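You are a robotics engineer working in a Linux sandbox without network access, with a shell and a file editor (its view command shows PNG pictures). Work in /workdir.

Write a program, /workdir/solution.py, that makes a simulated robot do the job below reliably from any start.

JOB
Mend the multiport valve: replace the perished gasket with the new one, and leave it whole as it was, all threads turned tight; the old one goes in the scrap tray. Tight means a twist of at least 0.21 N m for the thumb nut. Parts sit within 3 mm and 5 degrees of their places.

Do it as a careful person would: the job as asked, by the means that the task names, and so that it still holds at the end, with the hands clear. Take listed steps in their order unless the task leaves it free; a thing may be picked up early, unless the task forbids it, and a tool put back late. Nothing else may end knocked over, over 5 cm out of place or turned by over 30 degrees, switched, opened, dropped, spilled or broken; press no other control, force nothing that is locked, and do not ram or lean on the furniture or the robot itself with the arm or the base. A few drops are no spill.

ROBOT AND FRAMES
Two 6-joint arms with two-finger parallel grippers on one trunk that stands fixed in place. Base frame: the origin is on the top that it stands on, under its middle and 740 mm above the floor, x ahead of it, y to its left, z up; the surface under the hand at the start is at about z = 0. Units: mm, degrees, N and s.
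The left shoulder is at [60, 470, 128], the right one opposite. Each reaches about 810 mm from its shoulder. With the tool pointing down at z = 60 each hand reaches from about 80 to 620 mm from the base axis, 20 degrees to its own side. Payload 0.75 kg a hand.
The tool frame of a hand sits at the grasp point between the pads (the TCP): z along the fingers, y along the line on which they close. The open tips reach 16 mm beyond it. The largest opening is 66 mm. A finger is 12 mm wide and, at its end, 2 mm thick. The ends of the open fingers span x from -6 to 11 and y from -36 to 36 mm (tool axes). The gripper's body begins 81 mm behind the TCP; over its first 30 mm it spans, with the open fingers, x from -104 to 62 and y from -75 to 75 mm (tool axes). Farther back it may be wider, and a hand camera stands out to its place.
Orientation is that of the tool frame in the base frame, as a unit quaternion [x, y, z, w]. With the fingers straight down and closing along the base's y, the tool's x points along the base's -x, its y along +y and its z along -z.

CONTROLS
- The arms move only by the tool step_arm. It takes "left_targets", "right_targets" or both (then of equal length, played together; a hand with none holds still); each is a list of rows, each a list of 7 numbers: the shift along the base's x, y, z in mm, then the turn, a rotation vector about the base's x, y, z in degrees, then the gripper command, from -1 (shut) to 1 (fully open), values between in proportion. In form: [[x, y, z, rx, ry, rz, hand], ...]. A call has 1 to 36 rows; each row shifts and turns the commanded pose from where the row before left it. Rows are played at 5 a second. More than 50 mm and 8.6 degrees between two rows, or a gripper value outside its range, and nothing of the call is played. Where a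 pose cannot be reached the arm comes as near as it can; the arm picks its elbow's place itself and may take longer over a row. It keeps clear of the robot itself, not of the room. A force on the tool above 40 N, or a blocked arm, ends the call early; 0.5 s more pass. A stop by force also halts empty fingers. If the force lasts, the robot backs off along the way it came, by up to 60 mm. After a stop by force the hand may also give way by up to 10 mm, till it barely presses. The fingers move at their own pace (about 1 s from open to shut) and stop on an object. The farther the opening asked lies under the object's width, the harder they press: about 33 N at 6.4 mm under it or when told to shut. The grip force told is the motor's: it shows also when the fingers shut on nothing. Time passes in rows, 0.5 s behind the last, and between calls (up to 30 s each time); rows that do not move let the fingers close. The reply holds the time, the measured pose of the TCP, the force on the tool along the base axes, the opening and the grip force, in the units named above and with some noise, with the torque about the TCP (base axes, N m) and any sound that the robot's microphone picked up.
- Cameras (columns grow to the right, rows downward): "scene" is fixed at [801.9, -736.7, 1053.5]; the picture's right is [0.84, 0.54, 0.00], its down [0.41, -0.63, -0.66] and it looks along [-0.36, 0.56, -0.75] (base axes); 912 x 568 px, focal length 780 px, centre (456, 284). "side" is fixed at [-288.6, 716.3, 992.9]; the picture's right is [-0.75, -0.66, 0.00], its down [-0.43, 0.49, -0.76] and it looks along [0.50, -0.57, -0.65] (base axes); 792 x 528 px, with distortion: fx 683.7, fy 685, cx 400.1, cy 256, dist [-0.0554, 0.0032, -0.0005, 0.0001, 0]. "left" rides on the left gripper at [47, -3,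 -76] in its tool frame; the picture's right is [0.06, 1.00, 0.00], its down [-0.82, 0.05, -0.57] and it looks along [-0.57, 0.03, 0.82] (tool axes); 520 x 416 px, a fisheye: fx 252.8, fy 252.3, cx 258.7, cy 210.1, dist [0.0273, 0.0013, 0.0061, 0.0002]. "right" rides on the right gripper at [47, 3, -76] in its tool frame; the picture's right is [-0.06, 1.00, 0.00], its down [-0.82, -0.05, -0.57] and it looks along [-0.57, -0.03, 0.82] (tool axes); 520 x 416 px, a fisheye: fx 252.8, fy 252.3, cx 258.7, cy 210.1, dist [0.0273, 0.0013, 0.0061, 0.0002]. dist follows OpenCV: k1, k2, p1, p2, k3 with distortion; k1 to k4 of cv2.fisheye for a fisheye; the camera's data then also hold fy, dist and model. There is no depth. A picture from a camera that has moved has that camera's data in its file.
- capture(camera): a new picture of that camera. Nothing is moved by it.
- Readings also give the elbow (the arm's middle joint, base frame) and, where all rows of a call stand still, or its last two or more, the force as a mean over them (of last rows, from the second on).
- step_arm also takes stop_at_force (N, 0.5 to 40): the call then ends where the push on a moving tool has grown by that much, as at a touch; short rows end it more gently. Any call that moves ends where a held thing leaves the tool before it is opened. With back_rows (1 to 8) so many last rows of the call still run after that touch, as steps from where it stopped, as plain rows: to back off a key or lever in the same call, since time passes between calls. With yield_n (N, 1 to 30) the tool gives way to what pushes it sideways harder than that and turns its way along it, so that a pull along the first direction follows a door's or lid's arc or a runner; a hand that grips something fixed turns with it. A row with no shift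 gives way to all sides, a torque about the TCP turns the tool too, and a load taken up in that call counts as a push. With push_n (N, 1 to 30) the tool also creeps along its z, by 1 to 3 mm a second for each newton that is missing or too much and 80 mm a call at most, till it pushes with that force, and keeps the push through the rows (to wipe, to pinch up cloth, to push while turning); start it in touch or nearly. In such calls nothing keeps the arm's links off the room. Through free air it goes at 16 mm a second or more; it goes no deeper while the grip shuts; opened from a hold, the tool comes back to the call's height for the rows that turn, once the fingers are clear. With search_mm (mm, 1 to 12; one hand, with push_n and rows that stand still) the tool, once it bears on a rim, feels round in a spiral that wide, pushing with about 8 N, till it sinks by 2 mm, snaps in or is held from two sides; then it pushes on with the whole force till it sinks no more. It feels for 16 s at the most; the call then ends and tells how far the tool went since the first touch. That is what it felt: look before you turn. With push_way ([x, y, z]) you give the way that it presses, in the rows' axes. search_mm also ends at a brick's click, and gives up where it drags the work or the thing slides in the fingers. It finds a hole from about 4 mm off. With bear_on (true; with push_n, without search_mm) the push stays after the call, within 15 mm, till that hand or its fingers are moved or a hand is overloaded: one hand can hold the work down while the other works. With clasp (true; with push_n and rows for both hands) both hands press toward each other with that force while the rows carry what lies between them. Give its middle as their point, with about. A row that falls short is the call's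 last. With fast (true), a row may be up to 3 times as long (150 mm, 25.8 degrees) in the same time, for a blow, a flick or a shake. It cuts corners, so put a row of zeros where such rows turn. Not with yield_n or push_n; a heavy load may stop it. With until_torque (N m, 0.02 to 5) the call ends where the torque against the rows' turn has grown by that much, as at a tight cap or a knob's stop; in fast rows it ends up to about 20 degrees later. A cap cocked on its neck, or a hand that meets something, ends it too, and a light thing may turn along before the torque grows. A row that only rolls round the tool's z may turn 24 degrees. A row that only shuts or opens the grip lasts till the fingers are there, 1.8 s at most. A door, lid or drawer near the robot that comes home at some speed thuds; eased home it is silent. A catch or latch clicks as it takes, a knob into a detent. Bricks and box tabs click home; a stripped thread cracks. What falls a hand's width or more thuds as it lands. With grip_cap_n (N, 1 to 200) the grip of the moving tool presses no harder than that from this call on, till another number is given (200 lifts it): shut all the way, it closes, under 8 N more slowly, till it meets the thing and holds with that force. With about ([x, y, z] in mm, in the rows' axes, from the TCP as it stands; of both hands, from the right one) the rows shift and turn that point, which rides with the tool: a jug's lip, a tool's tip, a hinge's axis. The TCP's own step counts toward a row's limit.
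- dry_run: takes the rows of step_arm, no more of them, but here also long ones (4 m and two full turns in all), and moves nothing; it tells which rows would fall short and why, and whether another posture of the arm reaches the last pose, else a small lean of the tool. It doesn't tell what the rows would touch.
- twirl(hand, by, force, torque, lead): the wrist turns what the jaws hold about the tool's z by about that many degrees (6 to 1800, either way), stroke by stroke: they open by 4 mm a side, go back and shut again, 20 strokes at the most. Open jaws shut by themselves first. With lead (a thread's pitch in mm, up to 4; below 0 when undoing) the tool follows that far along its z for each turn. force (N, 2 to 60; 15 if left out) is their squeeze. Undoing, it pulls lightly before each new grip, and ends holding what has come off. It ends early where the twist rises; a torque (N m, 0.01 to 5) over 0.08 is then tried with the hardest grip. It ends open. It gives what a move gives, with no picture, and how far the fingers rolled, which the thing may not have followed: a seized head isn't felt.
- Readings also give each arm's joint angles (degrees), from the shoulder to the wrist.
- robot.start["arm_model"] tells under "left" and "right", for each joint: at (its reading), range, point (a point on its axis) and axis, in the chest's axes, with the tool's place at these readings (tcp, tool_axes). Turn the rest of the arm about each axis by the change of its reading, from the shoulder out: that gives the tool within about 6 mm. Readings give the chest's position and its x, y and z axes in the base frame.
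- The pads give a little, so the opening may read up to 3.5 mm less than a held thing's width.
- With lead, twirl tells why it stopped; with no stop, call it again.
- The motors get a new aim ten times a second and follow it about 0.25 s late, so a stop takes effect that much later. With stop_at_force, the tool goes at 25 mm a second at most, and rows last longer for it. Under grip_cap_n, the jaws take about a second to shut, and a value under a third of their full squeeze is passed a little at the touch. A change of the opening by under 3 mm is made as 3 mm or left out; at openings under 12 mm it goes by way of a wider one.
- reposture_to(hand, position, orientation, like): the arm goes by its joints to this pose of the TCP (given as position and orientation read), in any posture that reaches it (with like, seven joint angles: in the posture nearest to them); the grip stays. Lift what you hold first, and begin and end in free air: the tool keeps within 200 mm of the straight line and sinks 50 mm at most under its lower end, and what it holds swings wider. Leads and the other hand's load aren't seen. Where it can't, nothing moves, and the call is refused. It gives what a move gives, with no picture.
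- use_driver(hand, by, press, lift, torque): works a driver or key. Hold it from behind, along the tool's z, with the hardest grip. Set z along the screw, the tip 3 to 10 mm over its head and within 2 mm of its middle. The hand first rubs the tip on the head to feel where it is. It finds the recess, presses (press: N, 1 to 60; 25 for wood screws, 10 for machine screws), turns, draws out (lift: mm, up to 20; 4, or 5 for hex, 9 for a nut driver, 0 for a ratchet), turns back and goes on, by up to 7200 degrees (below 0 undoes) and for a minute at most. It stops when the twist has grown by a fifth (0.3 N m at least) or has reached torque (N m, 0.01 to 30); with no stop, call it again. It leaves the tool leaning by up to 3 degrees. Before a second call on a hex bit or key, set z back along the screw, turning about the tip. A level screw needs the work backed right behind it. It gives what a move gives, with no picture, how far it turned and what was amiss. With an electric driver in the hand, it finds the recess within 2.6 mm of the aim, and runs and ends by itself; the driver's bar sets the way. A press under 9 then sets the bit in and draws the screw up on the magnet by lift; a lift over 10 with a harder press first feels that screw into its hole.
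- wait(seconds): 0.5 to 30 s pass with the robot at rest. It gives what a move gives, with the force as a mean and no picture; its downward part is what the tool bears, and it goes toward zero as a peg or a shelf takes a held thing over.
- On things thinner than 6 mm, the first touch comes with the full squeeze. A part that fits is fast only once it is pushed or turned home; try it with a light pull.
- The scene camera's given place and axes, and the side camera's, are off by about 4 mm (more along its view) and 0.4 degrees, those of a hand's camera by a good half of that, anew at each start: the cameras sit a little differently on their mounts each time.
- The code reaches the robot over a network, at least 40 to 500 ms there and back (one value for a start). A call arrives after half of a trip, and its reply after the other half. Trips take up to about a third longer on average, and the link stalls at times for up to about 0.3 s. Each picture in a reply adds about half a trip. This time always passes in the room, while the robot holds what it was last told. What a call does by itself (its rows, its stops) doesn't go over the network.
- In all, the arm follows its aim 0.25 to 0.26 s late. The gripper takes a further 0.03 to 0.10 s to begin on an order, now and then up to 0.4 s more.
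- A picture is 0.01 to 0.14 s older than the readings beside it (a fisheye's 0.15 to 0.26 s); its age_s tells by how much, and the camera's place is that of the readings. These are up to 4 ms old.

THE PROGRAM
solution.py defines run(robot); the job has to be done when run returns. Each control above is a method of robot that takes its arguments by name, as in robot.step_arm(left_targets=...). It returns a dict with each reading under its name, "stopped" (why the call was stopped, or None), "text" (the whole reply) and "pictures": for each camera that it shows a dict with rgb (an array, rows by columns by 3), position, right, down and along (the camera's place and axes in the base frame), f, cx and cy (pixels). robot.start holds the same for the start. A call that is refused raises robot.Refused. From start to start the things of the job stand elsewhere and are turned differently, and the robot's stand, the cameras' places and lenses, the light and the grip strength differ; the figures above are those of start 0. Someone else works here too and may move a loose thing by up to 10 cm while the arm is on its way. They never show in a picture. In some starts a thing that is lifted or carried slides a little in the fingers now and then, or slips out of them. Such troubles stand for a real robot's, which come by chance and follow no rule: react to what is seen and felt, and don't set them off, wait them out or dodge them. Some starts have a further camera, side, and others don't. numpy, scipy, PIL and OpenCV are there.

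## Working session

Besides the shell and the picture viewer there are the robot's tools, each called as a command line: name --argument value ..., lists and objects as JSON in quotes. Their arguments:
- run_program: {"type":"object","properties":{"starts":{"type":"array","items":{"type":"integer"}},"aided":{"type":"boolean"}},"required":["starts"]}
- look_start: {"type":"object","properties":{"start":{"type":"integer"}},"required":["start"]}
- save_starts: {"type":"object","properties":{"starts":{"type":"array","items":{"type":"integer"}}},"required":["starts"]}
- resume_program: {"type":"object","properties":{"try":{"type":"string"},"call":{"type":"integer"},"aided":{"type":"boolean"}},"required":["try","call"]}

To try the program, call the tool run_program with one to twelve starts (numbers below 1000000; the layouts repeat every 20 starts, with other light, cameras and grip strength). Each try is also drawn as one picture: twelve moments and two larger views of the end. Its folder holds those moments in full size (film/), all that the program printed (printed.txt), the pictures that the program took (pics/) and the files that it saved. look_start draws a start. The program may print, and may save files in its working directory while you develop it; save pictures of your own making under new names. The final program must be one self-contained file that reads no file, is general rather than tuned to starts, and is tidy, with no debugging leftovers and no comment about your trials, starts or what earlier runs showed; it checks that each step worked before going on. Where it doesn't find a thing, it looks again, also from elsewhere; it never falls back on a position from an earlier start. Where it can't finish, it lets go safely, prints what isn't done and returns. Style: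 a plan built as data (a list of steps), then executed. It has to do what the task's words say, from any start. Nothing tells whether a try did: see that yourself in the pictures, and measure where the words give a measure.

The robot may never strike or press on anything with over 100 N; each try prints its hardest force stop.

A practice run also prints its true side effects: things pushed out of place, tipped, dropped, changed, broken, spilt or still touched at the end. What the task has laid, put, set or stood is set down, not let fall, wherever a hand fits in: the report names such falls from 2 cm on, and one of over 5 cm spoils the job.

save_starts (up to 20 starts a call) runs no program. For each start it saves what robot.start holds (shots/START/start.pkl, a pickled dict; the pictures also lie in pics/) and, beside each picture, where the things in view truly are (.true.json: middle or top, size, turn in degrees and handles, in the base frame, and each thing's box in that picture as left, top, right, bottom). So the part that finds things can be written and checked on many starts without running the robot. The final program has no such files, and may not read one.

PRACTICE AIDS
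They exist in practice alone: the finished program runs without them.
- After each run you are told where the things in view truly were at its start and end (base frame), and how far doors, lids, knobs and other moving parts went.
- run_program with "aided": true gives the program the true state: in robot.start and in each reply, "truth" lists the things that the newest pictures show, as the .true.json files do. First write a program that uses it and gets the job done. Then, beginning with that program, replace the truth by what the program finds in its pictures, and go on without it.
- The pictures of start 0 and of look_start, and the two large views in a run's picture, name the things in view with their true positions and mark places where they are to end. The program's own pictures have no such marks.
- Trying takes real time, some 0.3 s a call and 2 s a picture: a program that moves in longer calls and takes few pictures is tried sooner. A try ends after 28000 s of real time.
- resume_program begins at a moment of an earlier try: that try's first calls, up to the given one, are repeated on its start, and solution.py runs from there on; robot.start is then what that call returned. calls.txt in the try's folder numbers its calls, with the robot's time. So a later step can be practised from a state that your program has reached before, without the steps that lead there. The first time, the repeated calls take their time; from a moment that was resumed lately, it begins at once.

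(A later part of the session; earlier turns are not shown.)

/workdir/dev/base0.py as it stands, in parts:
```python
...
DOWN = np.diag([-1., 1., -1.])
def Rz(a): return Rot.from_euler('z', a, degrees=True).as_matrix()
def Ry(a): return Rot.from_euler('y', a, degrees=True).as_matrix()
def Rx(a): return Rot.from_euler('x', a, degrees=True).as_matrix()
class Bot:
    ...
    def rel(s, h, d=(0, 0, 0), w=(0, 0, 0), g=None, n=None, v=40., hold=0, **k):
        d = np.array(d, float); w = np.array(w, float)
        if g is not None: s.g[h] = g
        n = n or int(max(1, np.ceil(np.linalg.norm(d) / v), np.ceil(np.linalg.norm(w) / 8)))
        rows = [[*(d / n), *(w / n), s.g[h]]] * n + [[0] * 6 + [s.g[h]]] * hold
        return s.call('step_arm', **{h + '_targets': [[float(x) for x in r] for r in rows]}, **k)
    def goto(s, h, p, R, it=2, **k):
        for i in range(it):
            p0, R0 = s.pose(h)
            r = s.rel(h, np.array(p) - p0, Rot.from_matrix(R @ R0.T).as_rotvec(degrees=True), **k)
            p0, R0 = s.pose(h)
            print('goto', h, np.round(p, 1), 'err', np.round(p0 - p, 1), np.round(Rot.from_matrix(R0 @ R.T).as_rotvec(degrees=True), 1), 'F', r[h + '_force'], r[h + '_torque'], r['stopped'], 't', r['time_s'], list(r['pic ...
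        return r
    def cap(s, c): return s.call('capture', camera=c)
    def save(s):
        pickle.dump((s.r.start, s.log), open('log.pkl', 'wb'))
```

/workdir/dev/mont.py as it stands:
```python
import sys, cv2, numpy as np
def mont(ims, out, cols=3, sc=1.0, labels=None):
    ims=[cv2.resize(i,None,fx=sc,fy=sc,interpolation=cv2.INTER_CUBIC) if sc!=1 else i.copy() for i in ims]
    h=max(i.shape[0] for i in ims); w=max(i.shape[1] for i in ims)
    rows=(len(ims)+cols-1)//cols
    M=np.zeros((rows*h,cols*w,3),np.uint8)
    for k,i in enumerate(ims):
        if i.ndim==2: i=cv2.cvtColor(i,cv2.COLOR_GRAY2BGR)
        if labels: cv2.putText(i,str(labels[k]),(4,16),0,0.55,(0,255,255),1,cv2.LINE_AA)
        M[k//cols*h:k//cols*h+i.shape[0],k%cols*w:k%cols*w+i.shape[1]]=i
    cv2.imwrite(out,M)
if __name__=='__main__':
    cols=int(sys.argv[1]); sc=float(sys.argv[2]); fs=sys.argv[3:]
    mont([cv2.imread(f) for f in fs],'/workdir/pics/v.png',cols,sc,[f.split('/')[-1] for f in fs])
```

View /workdir/pics/v.png

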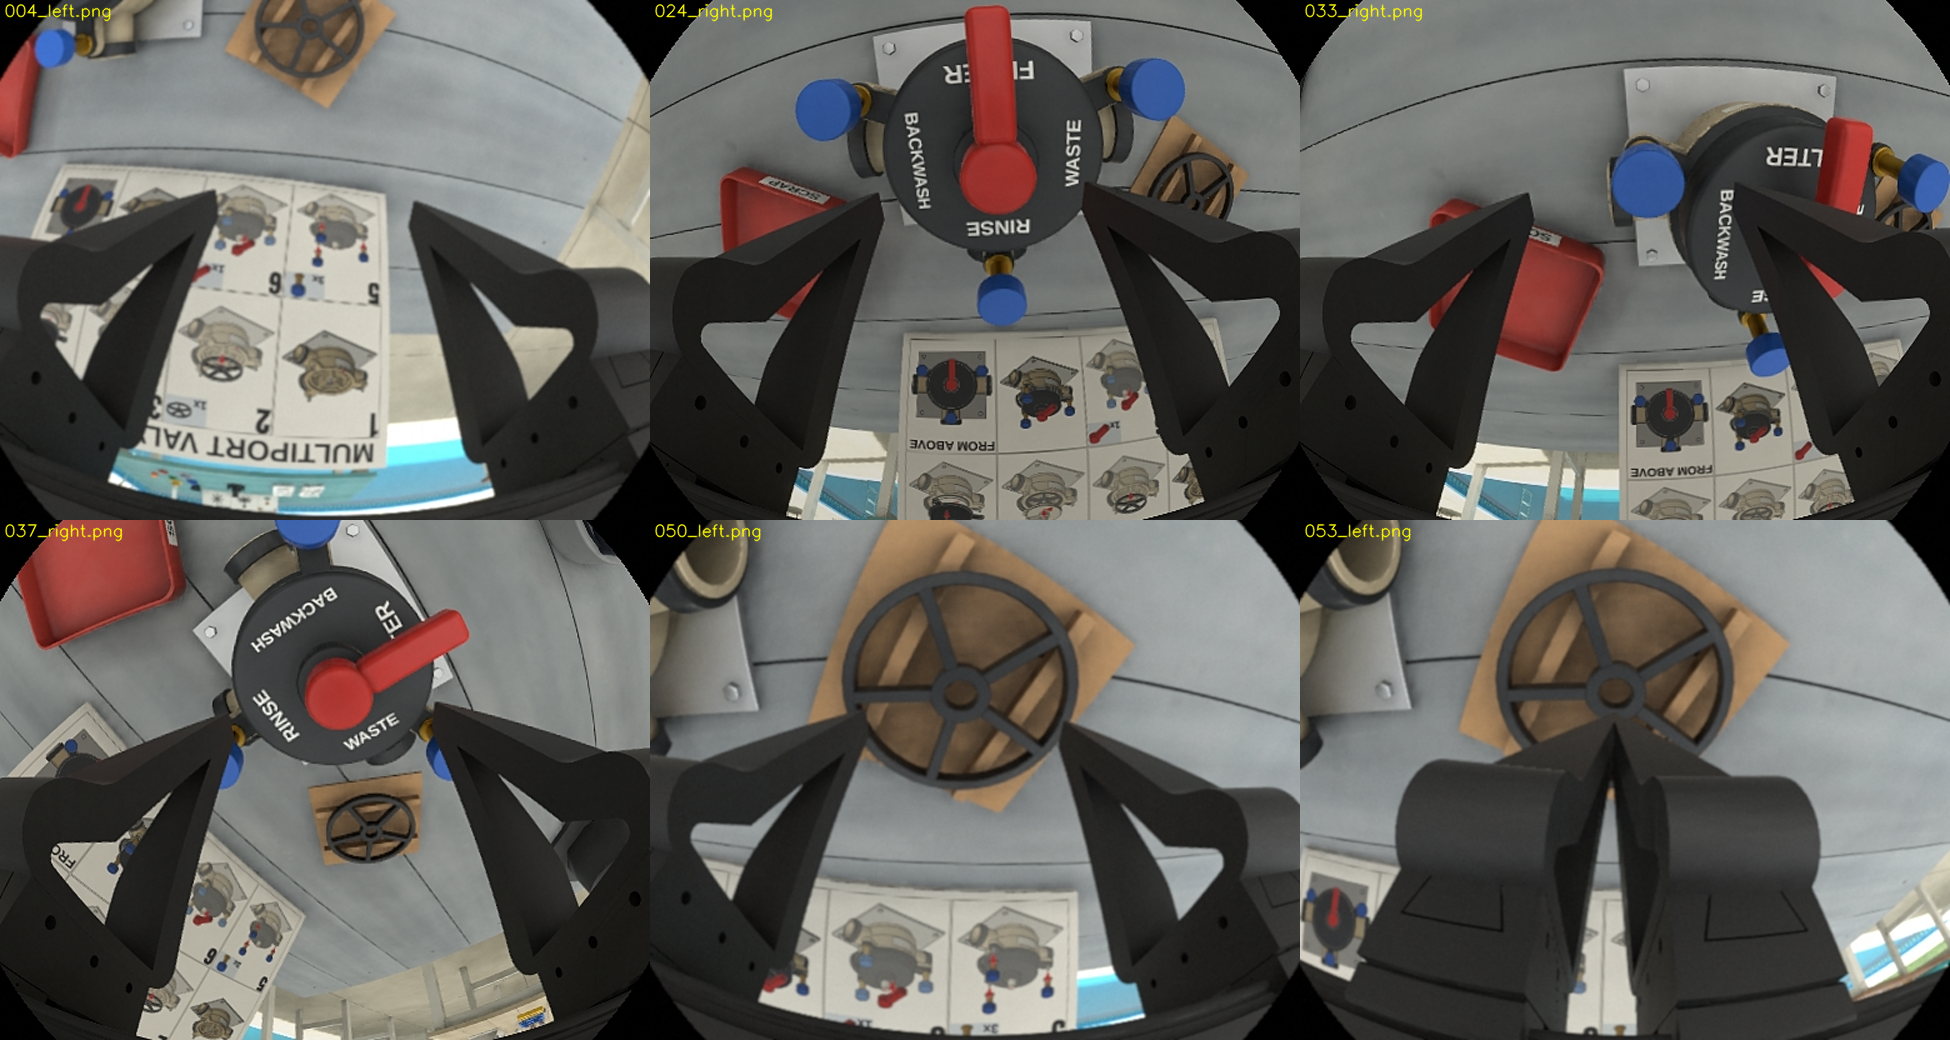

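```bash
cd /workdir; cat > dev/t1.py <<'EOF'
import pickle, numpy as np, cv2, sys
sys.path.insert(0,'dev')
from mont import mont
st,log=pickle.load(open('runs/002_start0/log.pkl','rb'))
def proj(c,P):
    R=np.array([c['right'],c['down'],c['along']]); q=(np.atleast_2d(P)-c['position'])@R.T
    r=np.hypot(q[:,0],q[:,1]); th=np.arctan2(r,q[:,2]); k=c['dist']
    td=th*(1+k[0]*th**2+k[1]*th**4+k[2]*th**6+k[3]*th**8)
    return np.c_[c['cx']+c['f']*td*q[:,0]/r,c['cy']+c['fy']*td*q[:,1]/r]
ims=[]
for i,(n,k,r) in enumerate(log):
    if n=='capture' and k['camera']=='right':
        c=r['pictures']['right']; im=cv2.resize(c['rgb'][:,:,::-1].copy(),None,fx=2,fy=2,interpolation=cv2.INTER_CUBIC)
        a=np.linspace(0,6.3,40)
        for x,y,z,rr in [(374,0,127,14),(254.5,76,127,14),(254.5,-76,127,14),(290,0,149,15)]:
            uv=proj(c,np.c_[x+rr*np.cos(a),y+rr*np.sin(a),a*0+z])
            cv2.polylines(im,[np.int32(uv*2)],False,(0,255,0),1)
        ims.append(im)
print(r['truth'], r['taken'])
mont([ims[4],ims[-1]],'pics/v.png',2)
EOF
python3 dev/t1.py
```

```text
[{'name': 'new gasket', 'centre': [360.0, 193.0, 16.0], 'size': [103.0, 103.0, 8.0], 'yaw': -106.0, 'tilt': 0, 'foot_top_z': [12.0, 20.0]}, {'name': 'valve rotor', 'centre': [290.0, 0.0, 110.0], 'size': [100.0, 98.0, 66.0], 'yaw': -90.0, 'tilt': 0, 'foot_top_z': [77.0, 143.0]}, {'name': 'valve cover', 'centre': [308.0, 0.0, 100.0], 'size': [173.0, 154.0, 50.0], 'yaw': -90.0, 'tilt': 0, 'foot_top_z': [75.0, 125.0]}, {'name': 'thumb nut', 'centre': [374.0, 0.0, 104.0], 'size': [29.0, 28.0, 46.0], 'yaw': -90.0, 'tilt': 0, 'foot_top_z': [81.0, 127.0]}, {'name': 'thumb nut', 'centre': [255.0, 76.0, 104.0], 'size': [29.0, 28.0, 46.0], 'yaw': -90.0, 'tilt': 0, 'foot_top_z': [81.0, 127.0]}, {'name': 'thumb nut', 'centre':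 [254.0, -76.0, 104.0], 'size': [29.0, 28.0, 46.0], 'yaw': -90.0, 'tilt': 0, 'foot_top_z': [81.0, 127.0]}, {'name': 'selector lever', 'centre': [264.0, 0.0, 139.0], 'size': [30.0, 81.0, 20.0], 'yaw': -90.0, 'tilt': 0, 'foot_top_z': [129.0, 149.0]}, {'name': 'valve scrap', 'top': [392.0, -216.0, 4.0], 'size': [154.0, 154.0], 'yaw': -117.0}, {'name': 'packing card', 'centre': [360.0, 193.0, 6.0], 'size': [124.0, 124.0, 12.0], 'yaw': -116.0, 'tilt': 0, 'foot_top_z': [0.0, 12.0]}, {'name': 'scrap tray', 'centre': [392.0, -216.0, 16.0], 'size': [160.0, 160.0, 32.0], 'yaw': -117.0, 'tilt': 0, 'foot_top_z': [0.0, 32.0]}, {'name': 'leaflet', 'centre': [622.0, 90.0, 133.0], 'size': [420.0, 193.0, 265.0], 'yaw': -93.0, 'tilt': 0, 'foot_top_z': [0.0, 265.0]}] 
```

View /workdir/pics/v.png

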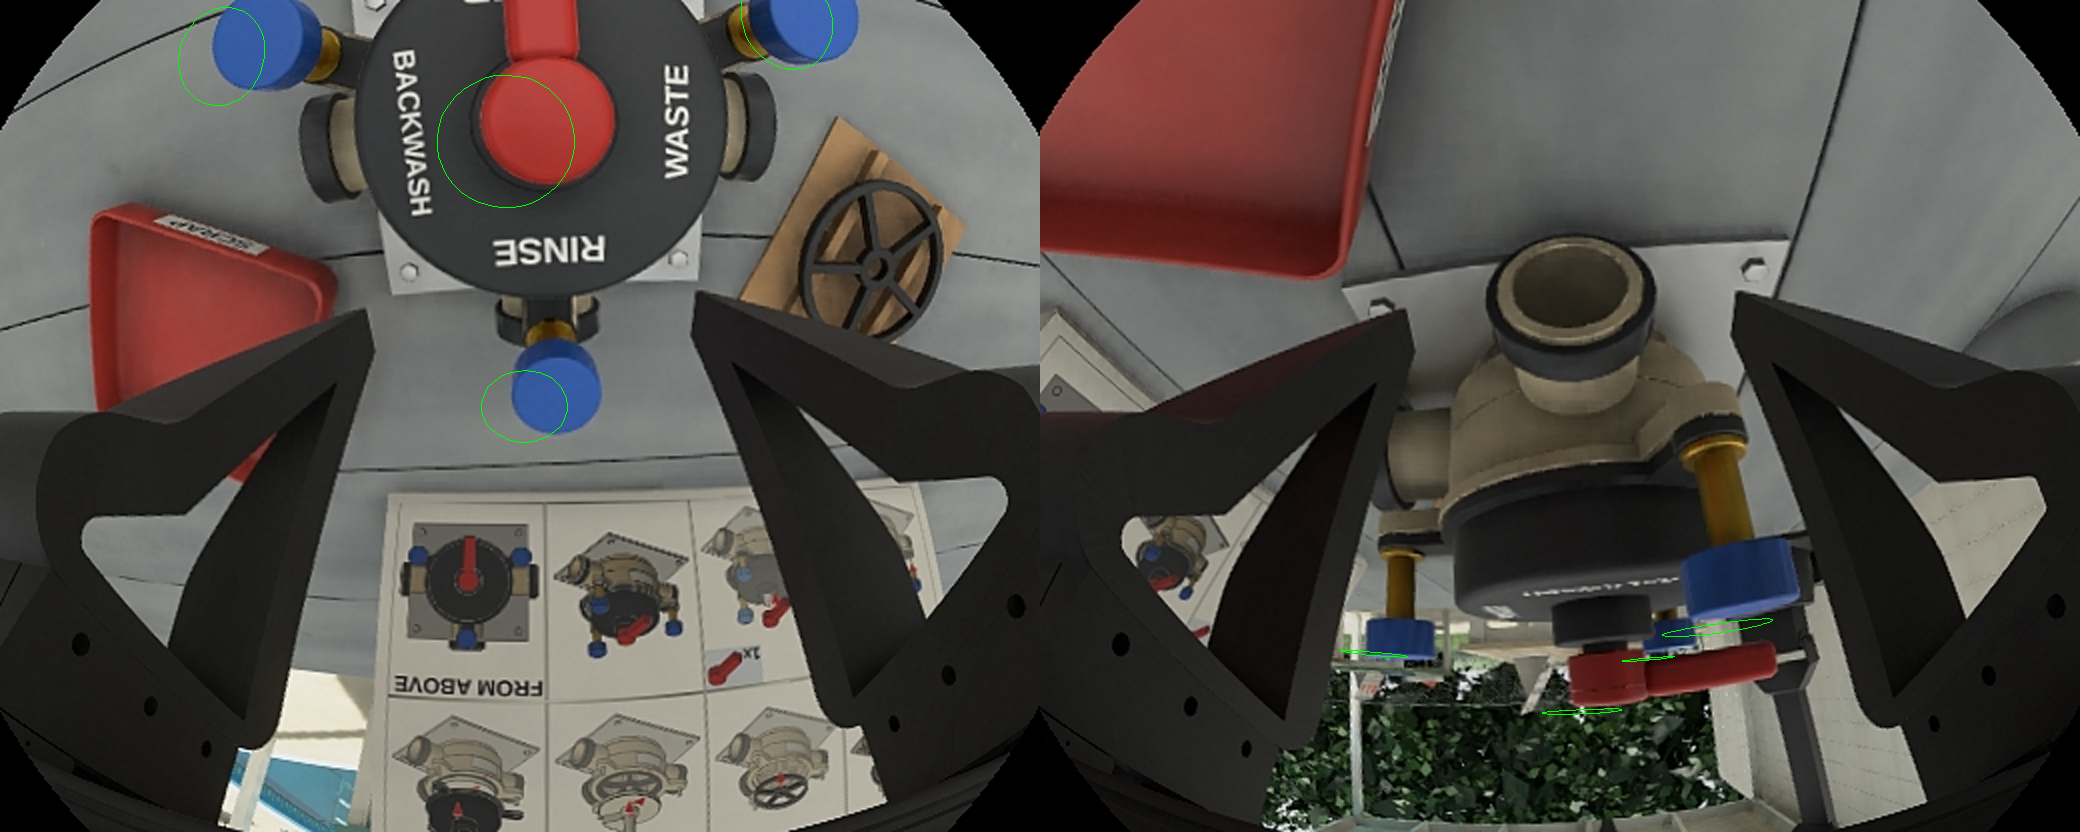

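```bash
cd /workdir; cat > dev/geom.py <<'EOF'
import cv2
import numpy as np
from scipy.spatial.transform import Rotation


# ---------------------------------------------------------------- poses

def pose(p=(0, 0, 0), R=None):
    """A 4 x 4 pose from a place and a rotation matrix."""
    T = np.eye(4)
    T[:3, 3] = p
    if R is not None:
        T[:3, :3] = R
    return T


def turn(axis, degrees):
    return Rotation.from_rotvec(np.radians(degrees) * np.eye(3)["xyz".index(axis)]).as_matrix()


def flat(x, y, z=0.0, yaw=0.0):
    """An upright pose."""
    return pose((x, y, z), turn("z", yaw))


def inv(T):
    return pose(-T[:3, :3].T @ T[:3, 3], T[:3, :3].T)


def apply(T, points):
    return np.asarray(points, float) @ T[:3, :3].T + T[:3, 3]


def nudge(d):
    """The pose of a six-vector: a shift in mm and a rotation vector in degrees."""
    return pose(d[:3], cv2.Rodrigues(np.radians(np.asarray(d[3:6], float)))[0])


def twist(T):
    """The six-vector of a pose."""
    return np.r_[T[:3, 3], Rotation.from_matrix(T[:3, :3]).as_rotvec(degrees=True)]


def yaw_of(T):
    return float(np.degrees(np.arctan2(T[1, 0], T[0, 0])))


def tilt_of(T):
    return float(np.degrees(np.arccos(np.clip(T[2, 2], -1, 1))))


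def wrap(angle, period=360.0):
    return (angle + period / 2) % period - period / 2


def polar(radius, degrees, z=0.0):
    return np.array([radius * np.cos(np.radians(degrees)), radius * np.sin(np.radians(degrees)), z])


def norm(v):
    return float(np.linalg.norm(v))


# ---------------------------------------------------------------- pictures

class View:
    """A picture and its camera; T is the camera's pose in the base frame."""

    def __init__(self, picture):
        self.rgb = picture["rgb"].astype(np.float32)
        self.height, self.width = self.rgb.shape[:2]
        axes = np.array([picture["right"], picture["down"], picture["along"]], float).T
        self.T = pose(picture["position"], Rotation.from_matrix(axes).as_matrix())
        self.focal = np.array([picture["f"], picture.get("fy", picture["f"])], float)
        self.centre = np.array([picture["cx"], picture["cy"]], float) - 0.5
        self.fisheye = picture.get("model") == "fisheye"
        self.dist = np.array(picture.get("dist", np.zeros(5)), float)
        self.clear = np.ones((self.height, self.width), np.uint8)

    def _bend(self, r):
        """The lens's factor at an angle (fisheye) or a tangent (other lenses)."""
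        k, r2 = self.dist, r * r
        if self.fisheye:
            return 1 + r2 * (k[0] + r2 * (k[1] + r2 * (k[2] + r2 * k[3])))
        return 1 + r2 * (k[0] + r2 * (k[1] + r2 * k[4]))

    def pixels(self, q):
        """Pixels of points given in the camera's frame."""
        side = np.hypot(q[:, 0], q[:, 1]) + 1e-9
        r = np.arctan2(side, q[:, 2]) if self.fisheye else np.minimum(side / np.maximum(q[:, 2], 1e-6), 1.5)
        return self.centre + self.focal * q[:, :2] * (r * self._bend(r) / side)[:, None]

    def rays(self, uv):
        """Unit rays through pixels, in the camera's frame."""
        xy = (np.asarray(uv, float) - self.centre) / self.focal
        seen = np.hypot(xy[:, 0], xy[:, 1]) + 1e-9
        r = seen
        for _ in range(6):
            r = seen / self._bend(r)
        angle = r if self.fisheye else np.arctan(r)
        return np.c_[xy * (np.sin(angle) / seen)[:, None], np.cos(angle)]

    def project(self, points):
        return self.pixels(apply(inv(self.T), np.atleast_2d(points)))

    def at_height(self, uv, z):
        """Where the rays through these pixels meet the level z."""
        d = self.rays(np.atleast_2d(uv)) @ self.T[:3, :3].T
        return self.T[:3, 3] + d * ((z - self.T[2, 3]) / np.minimum(d[:, 2], -1e-3))[:, None]

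    def colours(self, uv, image=None):
        uv = np.asarray(uv, np.float32)
        grid = uv.reshape(len(uv), -1, 2)
        image = self.rgb if image is None else image
        out = cv2.remap(image, grid, None, cv2.INTER_LINEAR, borderMode=cv2.BORDER_REPLICATE)
        return out.reshape(uv.shape[:-1] + image.shape[2:])

    def shows(self, uv):
        """Which pixels lie in the picture and are not hidden by the hand."""
        u, v = np.round(uv[..., 0]).astype(int), np.round(uv[..., 1]).astype(int)
        inside = (u >= 2) & (u < self.width - 2) & (v >= 2) & (v < self.height - 2)
        return inside & (self.clear[np.clip(v, 0, self.height - 1), np.clip(u, 0, self.width - 1)] > 0)
EOF
cat > dev/solid.py <<'EOF'
from geom import *


# ---------------------------------------------------------------- solid models

PAINT = {"table": (140, 143, 145), "plate": (180, 180, 180), "beige": (178, 162, 128),
         "black": (54, 56, 58), "blue": (52, 98, 185), "red": (192, 46, 42), "brass": (185, 135, 35),
         "steel": (190, 190, 190), "card": (165, 118, 76), "white": (205, 202, 190),
         "worn": (110, 100, 90), "dark": (25, 25, 25)}
PAINTS = list(PAINT)
COLOURS = np.array(list(PAINT.values()), float)


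def tube(paint, radius, z0, z1, at=(0, 0), bore=0.0, frame=np.eye(4), edges=True):
    """A cylinder, solid or bored, along the z of its frame."""
    return (True, frame @ pose((at[0], at[1], (z0 + z1) / 2)), (radius, bore, (z1 - z0) / 2), paint, edges)


def block(paint, xs, ys, zs, frame=np.eye(4), edges=True):
    lo, hi = np.array([xs, ys, zs], float).T
    return (False, frame @ pose((lo + hi) / 2), tuple((hi - lo) / 2), paint, edges)


def cast(solids, eye, rays):
    """Distance, paint and normal of what each ray meets first; the table lies at z = 0."""
    count = len(rays)
    far = np.where(rays[:, 2] < -1e-3, -eye[2] / np.minimum(rays[:, 2], -1e-3), 1e5)
    paint = np.zeros(count, int)
    normal = np.tile([0.0, 0.0, 1.0], (count, 1))
    for round_, T, size, colour, _ in solids:
        to = T[:3, 3] - eye
        reach2 = size[0] ** 2 + size[2] ** 2 + (0 if round_ else size[1] ** 2)
        along = rays @ to
        near = np.flatnonzero(to @ to - along ** 2 <= reach2)
        if not len(near):
            continue
        o, d = -to @ T[:3, :3], rays[near] @ T[:3, :3]
        d = np.where(np.abs(d) < 1e-9, 1e-9, d)
        t, n = _hit_tube(o, d, *size) if round_ else _hit_block(o, d, np.array(size))
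        first = (t > 0) & (t < far[near])
        near = near[first]
        far[near], paint[near], normal[near] = t[first], PAINTS.index(colour), n[first] @ T[:3, :3].T
    return far, paint, normal


def _hit_block(o, d, half):
    enter, leave = (-np.sign(d) * half - o) / d, (np.sign(d) * half - o) / d
    t = enter.max(1)
    return np.where(t <= leave.min(1), t, np.inf), -np.sign(d) * (enter == t[:, None])


def _hit_tube(o, d, radius, bore, half):
    t = (-np.sign(d[:, 2]) * half - o[2]) / d[:, 2]
    r = np.hypot(*(o[:2] + t[:, None] * d[:, :2]).T)
    t = np.where((r <= radius) & (r >= bore), t, np.inf)
    n = -np.sign(d) * [0, 0, 1]
    a, b = (d[:, :2] ** 2).sum(1), d[:, :2] @ o[:2]
    for wall, side in ((radius, -1), (bore, 1)):
        if wall > 0:
            disc = b * b - a * (o[:2] @ o[:2] - wall ** 2)
            tw = (-b + side * np.sqrt(np.maximum(disc, 0))) / a
            p = o + tw[:, None] * d
            hit = (disc > 0) & (np.abs(p[:, 2]) <= half) & (tw > 0) & (tw < t)
            t = np.where(hit, tw, t)
            n[hit] = -side * p[hit] * [1, 1, 0] / wall
    return t, n


def outline(solids, eye, step):
    """Points and tangents, about step mm apart, on the solids' edges as seen from eye."""
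    points, tangents = [], []
    for round_, T, size, _, edges in solids:
        if not edges:
            continue
        p, t = [], []

        def line(a, b):
            n = max(1, int(norm(b - a) / step + 0.37))
            p.append(a + (b - a) * ((np.arange(n) + 0.5) / n)[:, None])
            t.append(np.tile((b - a) / norm(b - a), (n, 1)))

        if round_:
            radius, bore, half = size
            o = (eye - T[:3, 3]) @ T[:3, :3]
            for r in (radius, bore) if bore else (radius,):
                a = np.linspace(0, 2 * np.pi, max(8, int(2 * np.pi * r / step + 0.37)), endpoint=False)
                for z in (half, -half):
                    p.append(np.c_[r * np.cos(a), r * np.sin(a), np.full(len(a), z)])
                    t.append(np.c_[-np.sin(a), np.cos(a), np.zeros(len(a))])
            spread = np.degrees(np.arccos(min(1.0, radius / (norm(o[:2]) + 1e-9))))
            for side in (-spread, spread):
                a = np.degrees(np.arctan2(o[1], o[0])) + side
                line(polar(radius, a, -half), polar(radius, a, half))
        else:
            for axis in range(3):
                for signs in ((1, 1), (1, -1), (-1, 1), (-1, -1)):
                    line(np.insert(signs, axis, -1) * np.array(size), np.insert(signs, axis, 1) * np.array(size))
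        points.append(apply(T, np.vstack(p)))
        tangents.append(np.vstack(t) @ T[:3, :3].T)
    return np.vstack(points), np.vstack(tangents)


def shade(paint, normal):
    """The colour to expect of a surface: upright faces are darker than those that face up."""
    return COLOURS[paint] * (0.68 + 0.32 * normal[:, 2:3])


def placed(solids, T):
    return [(round_, T @ local, *rest) for round_, local, *rest in solids]
EOF
cat > dev/fit.py <<'EOF'
from solid import *


# ---------------------------------------------------------------- fitting models to pictures

OPPONENT = np.array([[1, 1, 1], [1, 0, -1], [1, -2, 1]]) * np.array([[1 / 3], [0.9], [0.5]])


def tone(rgb):
    """Log brightness and two log colour ratios; their steps don't depend on light or colour cast."""
    return np.log(np.maximum(rgb, 0) + 14.0) @ OPPONENT.T


class Thing:
    """A model at a pose. doubt: how far off the pose may be along and about its own axes."""

    def __init__(self, solids, T, doubt=None, edges=True):
        self.solids, self.T, self.edges = solids, T.copy(), edges
        self.doubt = None if doubt is None else np.array(doubt, float)
        self.support, self.seen, self.spread = 0.0, 0, None


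class Edges:
    """The model edges that a view should show, with the colours expected on their two sides."""

    def __init__(self, view, things, spacing=4.0):
        eye, to_camera = view.T[:3, 3], inv(view.T)
        world = [s for thing in things for s in placed(thing.solids, thing.T)]
        points, tangents, owner = [], [], []
        for k, thing in enumerate(things):
            if thing.edges:
                distance = max(norm(thing.T[:3, 3] + thing.T[:3, :3] @ thing.solids[-1][1][:3, 3] - eye), 60.0)
                p, t = outline(placed(thing.solids, thing.T), eye, spacing * distance / view.focal[0])
                points.append(p), tangents.append(t), owner.append(np.full(len(p), k))
        points, tangents, owner = np.vstack(points), np.vstack(tangents), np.concatenate(owner)
        q = apply(to_camera, points)
        uv = view.pixels(q)
        way = view.pixels(apply(to_camera, points + 0.05 * tangents)) - uv
        length = np.linalg.norm(way, axis=1)
        distance = np.linalg.norm(q, axis=1)
        normal = way[:, ::-1] * [1, -1] / (length[:, None] + 1e-12)
        keep = (q[:, 2] > 5) & (length * distance / view.focal[0] > 0.012)
        keep &= view.shows(uv + 3 * normal) & view.shows(uv - 3 * normal)
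        keep[keep] = cast(world, eye, (points[keep] - eye) / distance[keep, None])[0] > distance[keep] - 0.25
        index = np.flatnonzero(keep)
        sides = np.vstack([uv[index] + s * normal[index] for s in (-2.0, -0.4, 0.4, 2.0)])
        _, paint, facing = cast(world, eye, view.rays(sides) @ view.T[:3, :3].T)
        far_a, a, b, far_b = np.split(tone(shade(paint, facing)), 4)
        size = np.linalg.norm(b - a, axis=1)
        clean = np.linalg.norm(far_a - a, axis=1) + np.linalg.norm(far_b - b, axis=1) < 0.45 * size
        good = (size > 0.12) & clean
        index = index[good]
        self.source = index
        self.points, self.uv, self.normal, self.owner = points[index], uv[index], normal[index], owner[index]
        self.sides = (far_a[good], far_b[good])
        self.step = (far_b - far_a)[good]
        paint = np.split(paint, 4)
        self.paints = np.c_[paint[1], paint[2]][good]

    def response(self, before, after):
        """From 0 to 1: how like the expected step the one from before to after is."""
        size = np.linalg.norm(self.step, axis=1)[:, None]
        d = after - before
        along = np.einsum("nkc,nc->nk", d, self.step) / size
        across = np.sqrt(np.maximum((d * d).sum(2) - along ** 2, 0))
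        return np.clip((along - 0.7 * across) / (0.5 * size + 0.04), 0, 1)

    def match(self, view, reach):
        """For each edge point, how far along its normal the picture's edge lies, and a weight."""
        offsets = np.arange(-reach - 3, reach + 3.01, 0.5)
        line = self.uv[:, None] + offsets[None, :, None] * self.normal[:, None]
        across = self.normal[:, None, ::-1] * [1, -1]
        rgb = sum(view.colours(line + k * across) for k in (-1.0, 0.0, 1.0)) / 3
        tones = tone(rgb)
        before, after = (tones[:, 1:-11] + tones[:, 2:-10]) / 2, (tones[:, 10:-2] + tones[:, 11:-1]) / 2
        like = self.response(before, after) * view.shows(line[:, 6:-6])
        change = rgb[:, 10:-2] - rgb[:, 2:-10]
        change /= np.linalg.norm(change, axis=2, keepdims=True) + 1e-6
        slopes = [((rgb[:, 7 + k:len(offsets) - 5 + k] - rgb[:, 5 + k:len(offsets) - 7 + k]) * change).sum(2)
                  for k in (-1, 0, 1)]
        peak = (slopes[1] >= slopes[0]) & (slopes[1] > slopes[2]) & (slopes[1] > 1.5)
        middle = offsets[6:-6]
        score = like * peak * (1 - 0.5 * (middle / (reach + 0.5)) ** 2) * slopes[1].clip(0) ** 0.25
        rows, best = np.arange(len(score)), score.argmax(1)
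        lo, mid, hi = (s[rows, best] for s in slopes)
        fine = 0.25 * (hi - lo) / np.maximum(2 * mid - lo - hi, 1e-6)
        weight = np.where(score[rows, best] > 0, like[rows, best] * np.clip(mid / 12, 0, 1), 0)
        return middle[best] + np.clip(fine, -0.5, 0.5), weight

    def best_shift(self, view, reach, which=None):
        """The shift in pixels, reach at most, that lays the edges best on the picture, and its score."""
        chosen = np.arange(len(self.uv)) if which is None else np.flatnonzero(self.owner == which)
        chosen = chosen[::max(1, len(chosen) // 250)]
        if not len(chosen):
            return np.zeros(2), 0.0
        tones = tone(cv2.GaussianBlur(view.rgb, (0, 0), 0.8)).astype(np.float32)
        steps = np.arange(-reach, reach + 0.1, 2.0)
        shifts = np.stack(np.meshgrid(steps, steps), -1).reshape(-1, 2)
        at, normal = self.uv[chosen, None] + shifts, self.normal[chosen, None]
        whole, self.step = self.step, self.step[chosen]
        like = self.response(view.colours(at - 2.2 * normal, tones), view.colours(at + 2.2 * normal, tones))
        self.step = whole
        score = (like * view.shows(at)).mean(0)
        return shifts[score.argmax()], float(score.max())


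def aim_camera(view, things, reach, which=None):
    """Turn a view's camera so that the model falls on what the picture shows."""
    edges = Edges(view, things, 6.0)
    shift, score = edges.best_shift(view, reach, which)
    if score > 0:
        middle = edges.uv.mean(0)
        expected, found = view.rays([middle, middle + shift])
        view.T = view.T @ nudge(np.r_[0, 0, 0, np.degrees(np.cross(found, expected))])
    return score


def fit(view, things, doubt=None, reaches=(6, 4, 2.5, 2), pivot=np.eye(4), spacing=4.0):
    """Move the camera (by doubt, about pivot in its frame) and the doubtful things onto the picture's edges."""
    loose = [k for k, thing in enumerate(things) if thing.doubt is not None]
    doubts = np.concatenate([np.full(6, 1e-6) if doubt is None else np.array(doubt, float)]
                            + [things[k].doubt for k in loose]).clip(1e-6)
    home = [view.T @ pivot] + [things[k].T.copy() for k in loose]
    x, back = np.zeros(len(doubts)), inv(pivot)
    info = np.diag(doubts ** -2.0)
    for reach in reaches:
        edges = Edges(view, things, spacing)
        if len(edges.uv) < 8:
            return None
        offset, weight = edges.match(view, reach)
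        goal = (edges.uv * edges.normal).sum(1) + offset
        mine = [edges.owner == k for k in loose]
        local = [apply(inv(things[k].T), edges.points[m]) for k, m in zip(loose, mine)]

        def misfit(x):
            points = edges.points.copy()
            for j, m in enumerate(mine):
                points[m] = apply(home[j + 1] @ nudge(x[6 * j + 6:6 * j + 12]), local[j])
            uv = view.pixels(apply(inv(home[0] @ nudge(x[:6]) @ back), points))
            return (uv * edges.normal).sum(1) - goal

        r = misfit(x)
        J = np.zeros((len(r), len(x)))
        for i in np.flatnonzero(doubts > 1e-5):
            J[:, i] = (misfit(x + 0.01 * np.eye(len(x))[i]) - r) / 0.01
        dx = np.zeros(len(x))
        for scale in np.geomspace(reach, max(0.25 * reach, 0.6), 6):
            w = weight / (1 + ((r + J @ dx) / scale) ** 2) ** 2 / max(scale, 1.0) ** 2
            info = J.T @ (J * w[:, None]) + np.diag(doubts ** -2.0)
            dx = -np.linalg.solve(info, J.T @ (w * r) + x / doubts ** 2)
        x = x + dx
        view.T = home[0] @ nudge(x[:6]) @ back
        for j, k in enumerate(loose):
            things[k].T = home[j + 1] @ nudge(x[6 * j + 6:6 * j + 12])
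    edges.miss, edges.weight = r + J @ dx, weight
    agree = (np.abs(edges.miss) < 1.0) & (weight > 0.15)
    spread = np.sqrt(np.diag(np.linalg.inv(info)))
    view.spread = spread[:6]
    for k, thing in enumerate(things):
        thing.seen = int((agree & (edges.owner == k)).sum())
        thing.support = thing.seen / max(1, int((edges.owner == k).sum()))
        if k in loose:
            thing.spread = spread[6 * loose.index(k) + 6:][:6]
    return edges
EOF
cat > dev/model0.py <<'EOF'
from fit import *
DIM = dict(plate_x0=-75, plate_x1=75, plate_y=75, plate_z=6, body_r=55, fl_r=59, fl_z0=67, lug_r=10.5, lug_z0=67,
  port_z=36, port_r=17, ring_r=21, ring0=78, ring1=90, port1=92, port_bore=14,
  cov_r=55, cov_z=110, covfl_r=59, covfl_z=81, ear_r=10.5, boss_r=17, boss_z=125, knob_r=14, knob_z0=113, knob_z1=127., shank_r=6, foot_r=9, foot_z=84,
  hub_r=15, hub_z0=129, hub_z1=149, arm_w=8, arm_z0=135, arm_z1=147, arm_l=66, bolt=63, bolt_r=5, bolt_z=10)
LUGS = (0., 115., -115.)
def build(D):
    d = type('D', (), D)
    body = [block('plate', (d.plate_x0, d.plate_x1), (-d.plate_y, d.plate_y), (0, d.plate_z)),
            tube('beige', d.body_r, d.plate_z, d.fl_z0)]
    for a in (0, 90, -90):
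        f = flat(0, 0, d.port_z, a) @ pose(R=turn('y', 90))
        body += [tube('beige', d.port_r, 45, d.port1, bore=d.port_bore, frame=f), tube('black', d.ring_r, d.ring0, d.ring1, bore=d.port_r - 0.5, frame=f)]
    cover = []
    for a in LUGS:
        f = flat(0, 0, 0, a)
        body += [tube('beige', d.lug_r, d.lug_z0, 75, (84, 0), frame=f), block('beige', (50, 84), (-d.lug_r, d.lug_r), (d.lug_z0, 75), f)]
        cover += [tube('black', d.ear_r, 75, d.covfl_z, (84, 0), frame=f), block('black', (50, 84), (-d.ear_r, d.ear_r), (75, d.covfl_z), f)]
    body += [tube('beige', d.fl_r, d.fl_z0, 75)]
    cover += [tube('black', d.covfl_r, 75, d.covfl_z), tube('black', d.cov_r, d.covfl_z, d.cov_z), tube('black', d.boss_r, d.cov_z, d.boss_z)]
    nut = [tube('brass', d.foot_r, 81, d.foot_z), tube('brass', d.shank_r, d.foot_z, d.knob_z0), tube('blue', d.knob_r, d.knob_z0, d.knob_z1)]
    lever = [block('red', (-d.arm_l, 0), (-d.arm_w, d.arm_w), (d.arm_z0, d.arm_z1)), tube('red', d.hub_r, d.hub_z0, d.hub_z1)]
    return dict(body=body, cover=cover, nut=nut, lever=lever)
def assembled(M, V):
    return [Thing(M['body'], V), Thing(M['cover'], V), Thing(M['lever'], V)] + [Thing(M['nut'], V @ pose(polar(84, a))) for a in LUGS]
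EOF
cat > dev/draw.py <<'EOF'
from fit import *
from mont import mont
def draw(view, edges, sc=2, crop=None):
    im = cv2.resize(view.rgb[:, :, ::-1].astype(np.uint8), None, fx=sc, fy=sc, interpolation=cv2.INTER_CUBIC)
    if edges is not None:
        miss = getattr(edges, 'miss', np.zeros(len(edges.uv))); w = getattr(edges, 'weight', np.ones(len(edges.uv)))
        for uv, m, ww in zip(edges.uv, miss, w):
            c = (0, 255, 0) if abs(m) < 1 and ww > .15 else ((0, 255, 255) if ww > .15 else (255, 0, 255))
            p = np.round((uv + .5) * sc - .5).astype(int)
            cv2.circle(im, tuple(int(v) for v in p), 1, c, -1)
    if crop is not None:
        x0, y0, x1, y1 = [int(c * sc) for c in crop]; im = im[max(y0,0):y1, max(x0,0):x1]
    return im
EOF
cat > dev/t2.py <<'EOF'
import sys,pickle,time; sys.path.insert(0,'/workdir/dev')
from model0 import *; from draw import *
st,log=pickle.load(open('runs/002_start0/log.pkl','rb'))
M=build(DIM); V=flat(290,0)
ims=[]
pics=[r['pictures']['right'] for n,k,r in log if n=='capture' and k['camera']=='right']
for p in [pics[3],pics[6],pics[-1]]:
    v=View(p); th=assembled(M,V); t=time.time(); T0=v.T.copy()
    sc=aim_camera(v,th,36)
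    e=fit(v,th,[10,10,10,4,4,4],(10,6,4,2.5,2))
    print(sc,time.time()-t,np.round(twist(inv(T0)@v.T),1),[round(t.support,2) for t in th])
    ims.append(draw(v,Edges(v,th),2))
s3=pickle.load(open('shots/3/start.pkl','rb')); v=View(s3['pictures']['scene']); th=assembled(M,flat(240,0)); aim_camera(v,th,10); fit(v,th,[4,4,6,.4,.4,.4])
ims.append(draw(v,Edges(v,th,2),4,(240,270,500,478)))
mont(ims,'pics/v.png',2)
EOF
python3 dev/t2.py
```

```text
0.44801501793245135 0.26065659523010254 [-7.6 -3.4  4.8 -1.8 -1.   0.4] [0.31, 0.65, 0.44, 0.62, 0.17, 0.16]
0.391474243164405 0.2202131748199463 [ -0.1 -10.    1.9  -2.   -1.8   0.4] [0.34, 0.6, 0.24, 0.13, 0.16, 0.1]
0.42277985214031477 0.235062837600708 [-1.8  1.9 -0.1 -0.5 -1.   3.1] [0.2, 0.45, 0.29, 0.8, 0.67, 0.68]
```

View /workdir/pics/v.png

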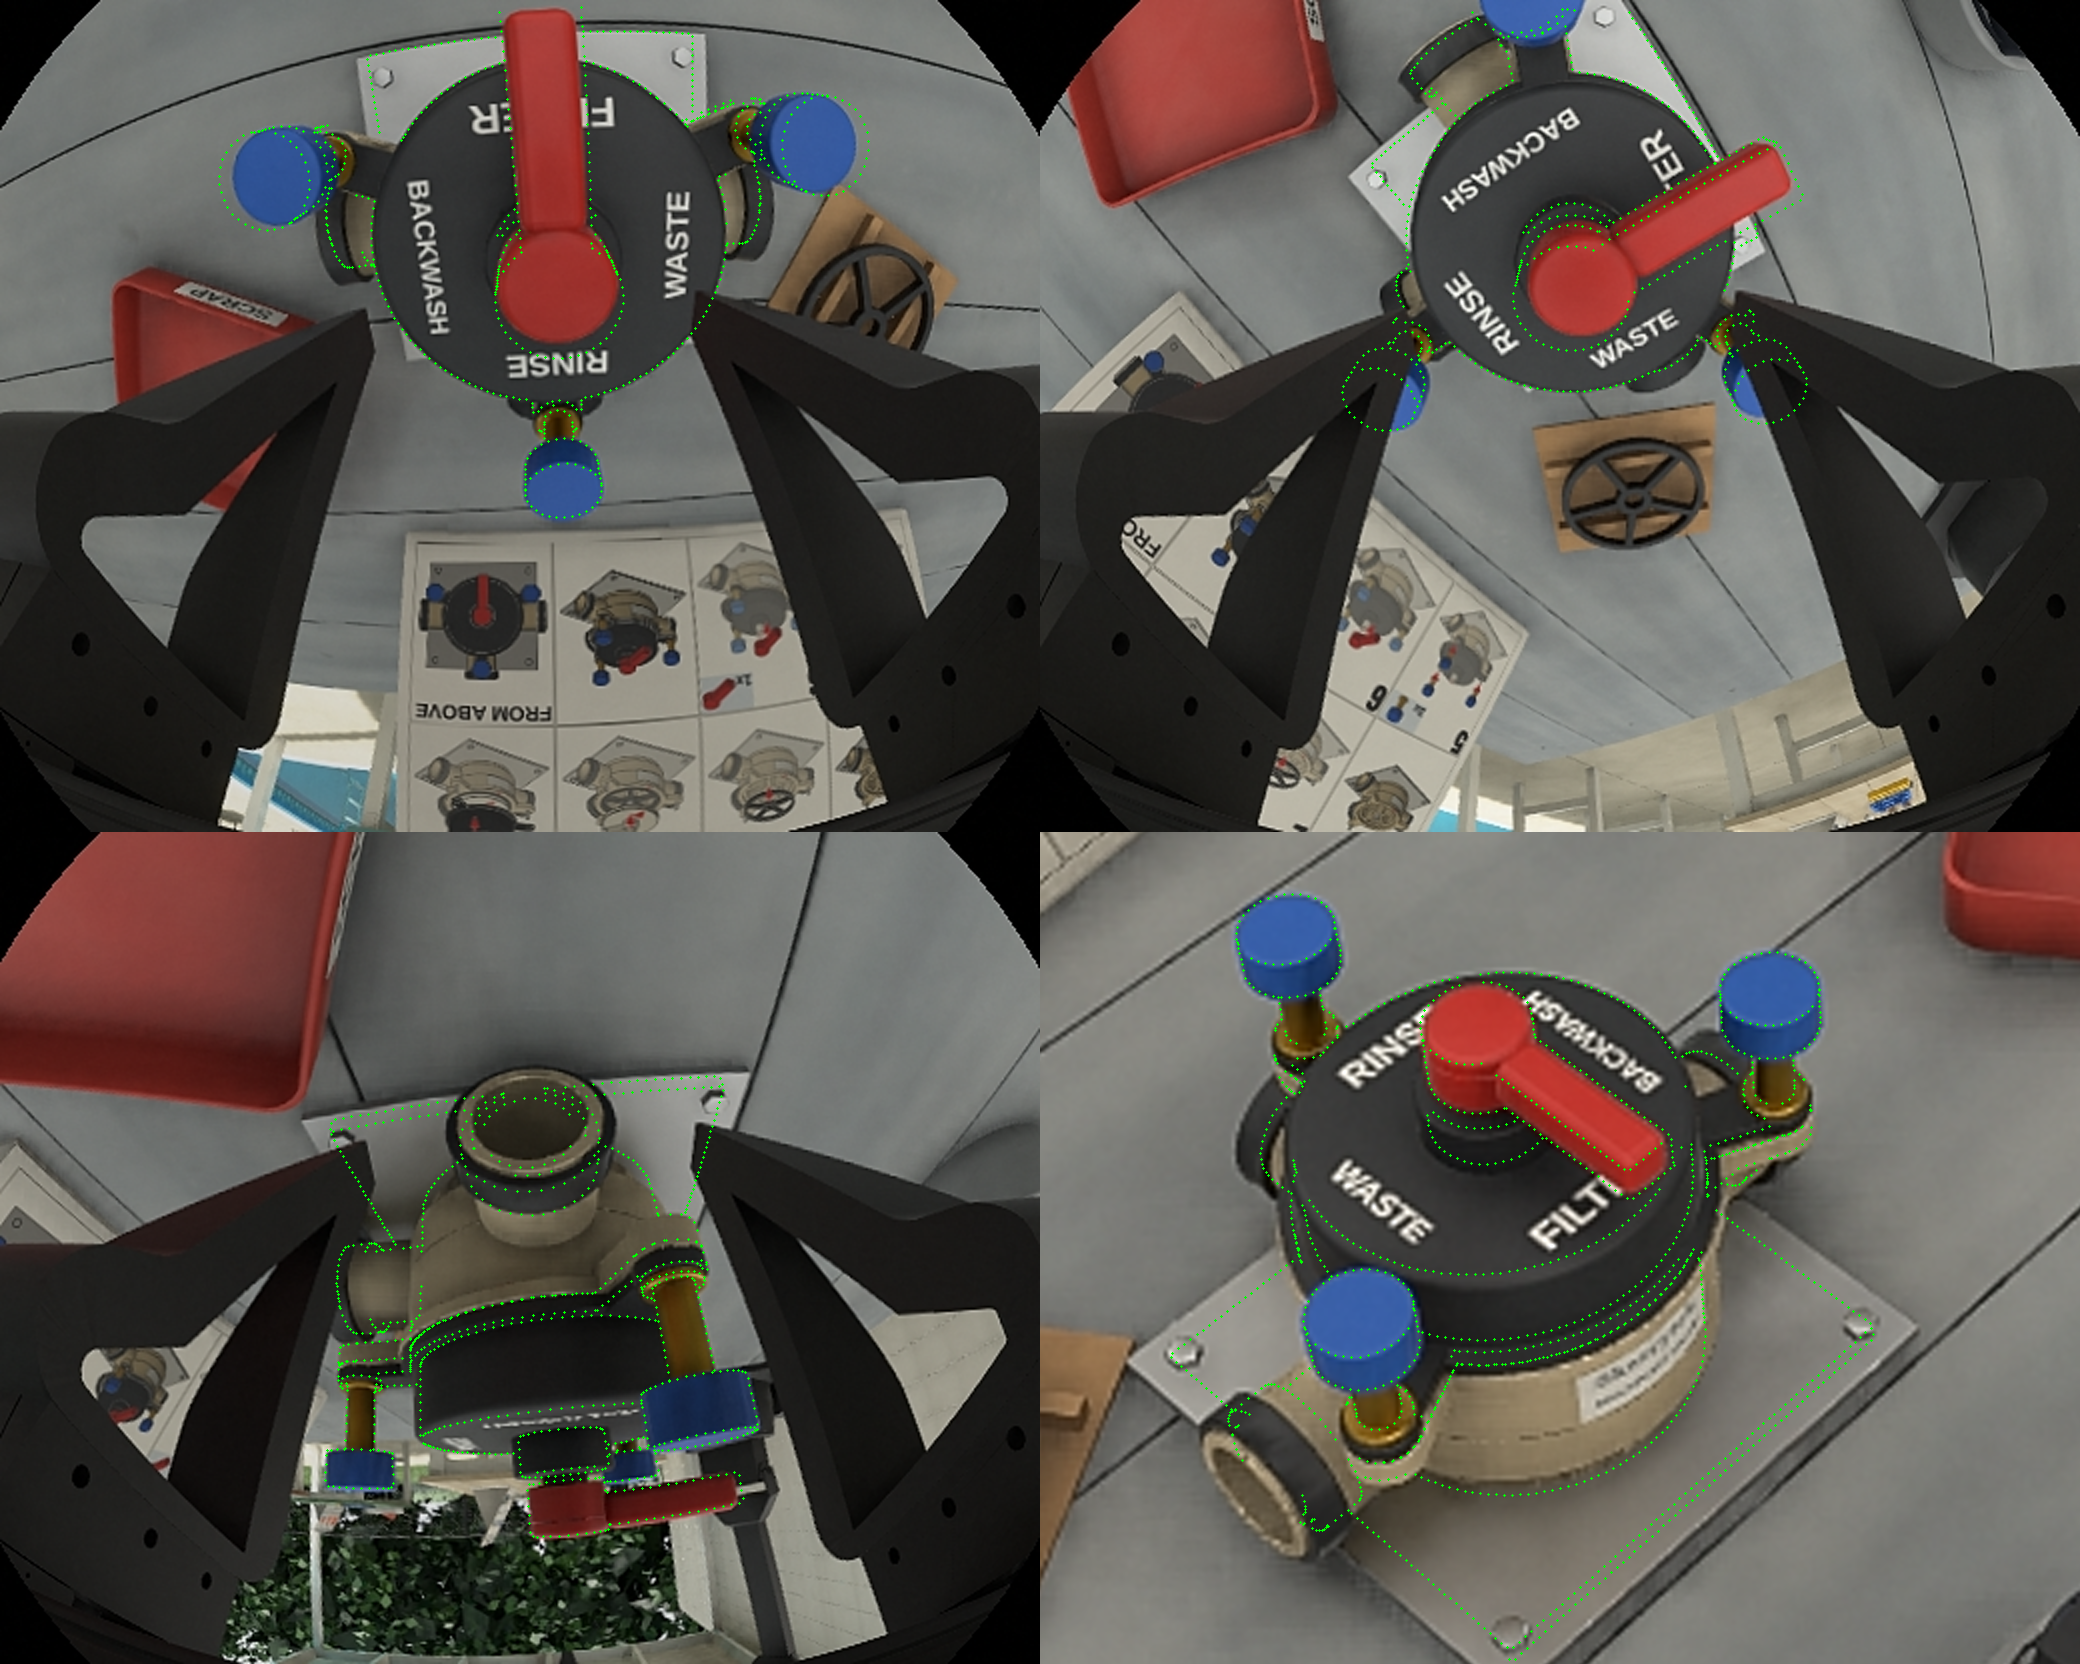

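```bash
cd /workdir; cat dev/base0.py > solution.py; cat >> solution.py <<'EOF'
def run(robot):
    b = Bot(robot)
    rng = np.random.default_rng(0)
    c = [t for t in robot.start['truth'] if t['name'] == 'valve cover'][0]['centre']
    V = np.array([c[0] - 18, c[1], 0])
    try:
        for h, s, o in (('right', -1, 'left'), ('left', 1, 'right')):
            b.goto(o, [250, -s * 380, 250], DOWN, it=1)
            b.goto(h, [300, s * 420, 120], DOWN, it=2)
            for g in (1, 0.5, 0, -0.5, -1):
                r = b.rel(h, g=g, n=4); print(g, r[h + '_finger_gap']); b.cap(h)
            b.rel(h, (0, 0, 100), g=1)
            b.goto(h, V + [20, s * 100, 220], DOWN, it=1)
            for i in range(16):
                p = V + [rng.uniform(-30, 80), s * rng.uniform(-50, 90), rng.uniform(185, 235)]
                R = Rx(rng.uniform(-10, 10)) @ Ry(rng.uniform(-10, 10)) @ Rz(-s * rng.uniform(-50, 130)) @ DOWN
                b.goto(h, p, R, it=1, hold=2); b.cap(h)
            P = V + [20, 0, 195]
            b.goto(h, P, DOWN, it=2, hold=2); b.cap(h)
            for d in ([8, 0, 0], [0, 8, 0], [0, 0, 8]):
                for sg in (1, -1):
                    b.rel(h, sg * np.array(d)); b.rel(h, -sg * np.array(d), hold=2); b.cap(h)
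            for a in (-40, 40, 40, 40):
                b.rel(h, w=(0, 0, -s * a), hold=2); b.cap(h)
            b.goto(h, V + [20, s * 100, 220], DOWN, it=1)
    finally:
        b.save()
EOF
```

```text
(no output)
```

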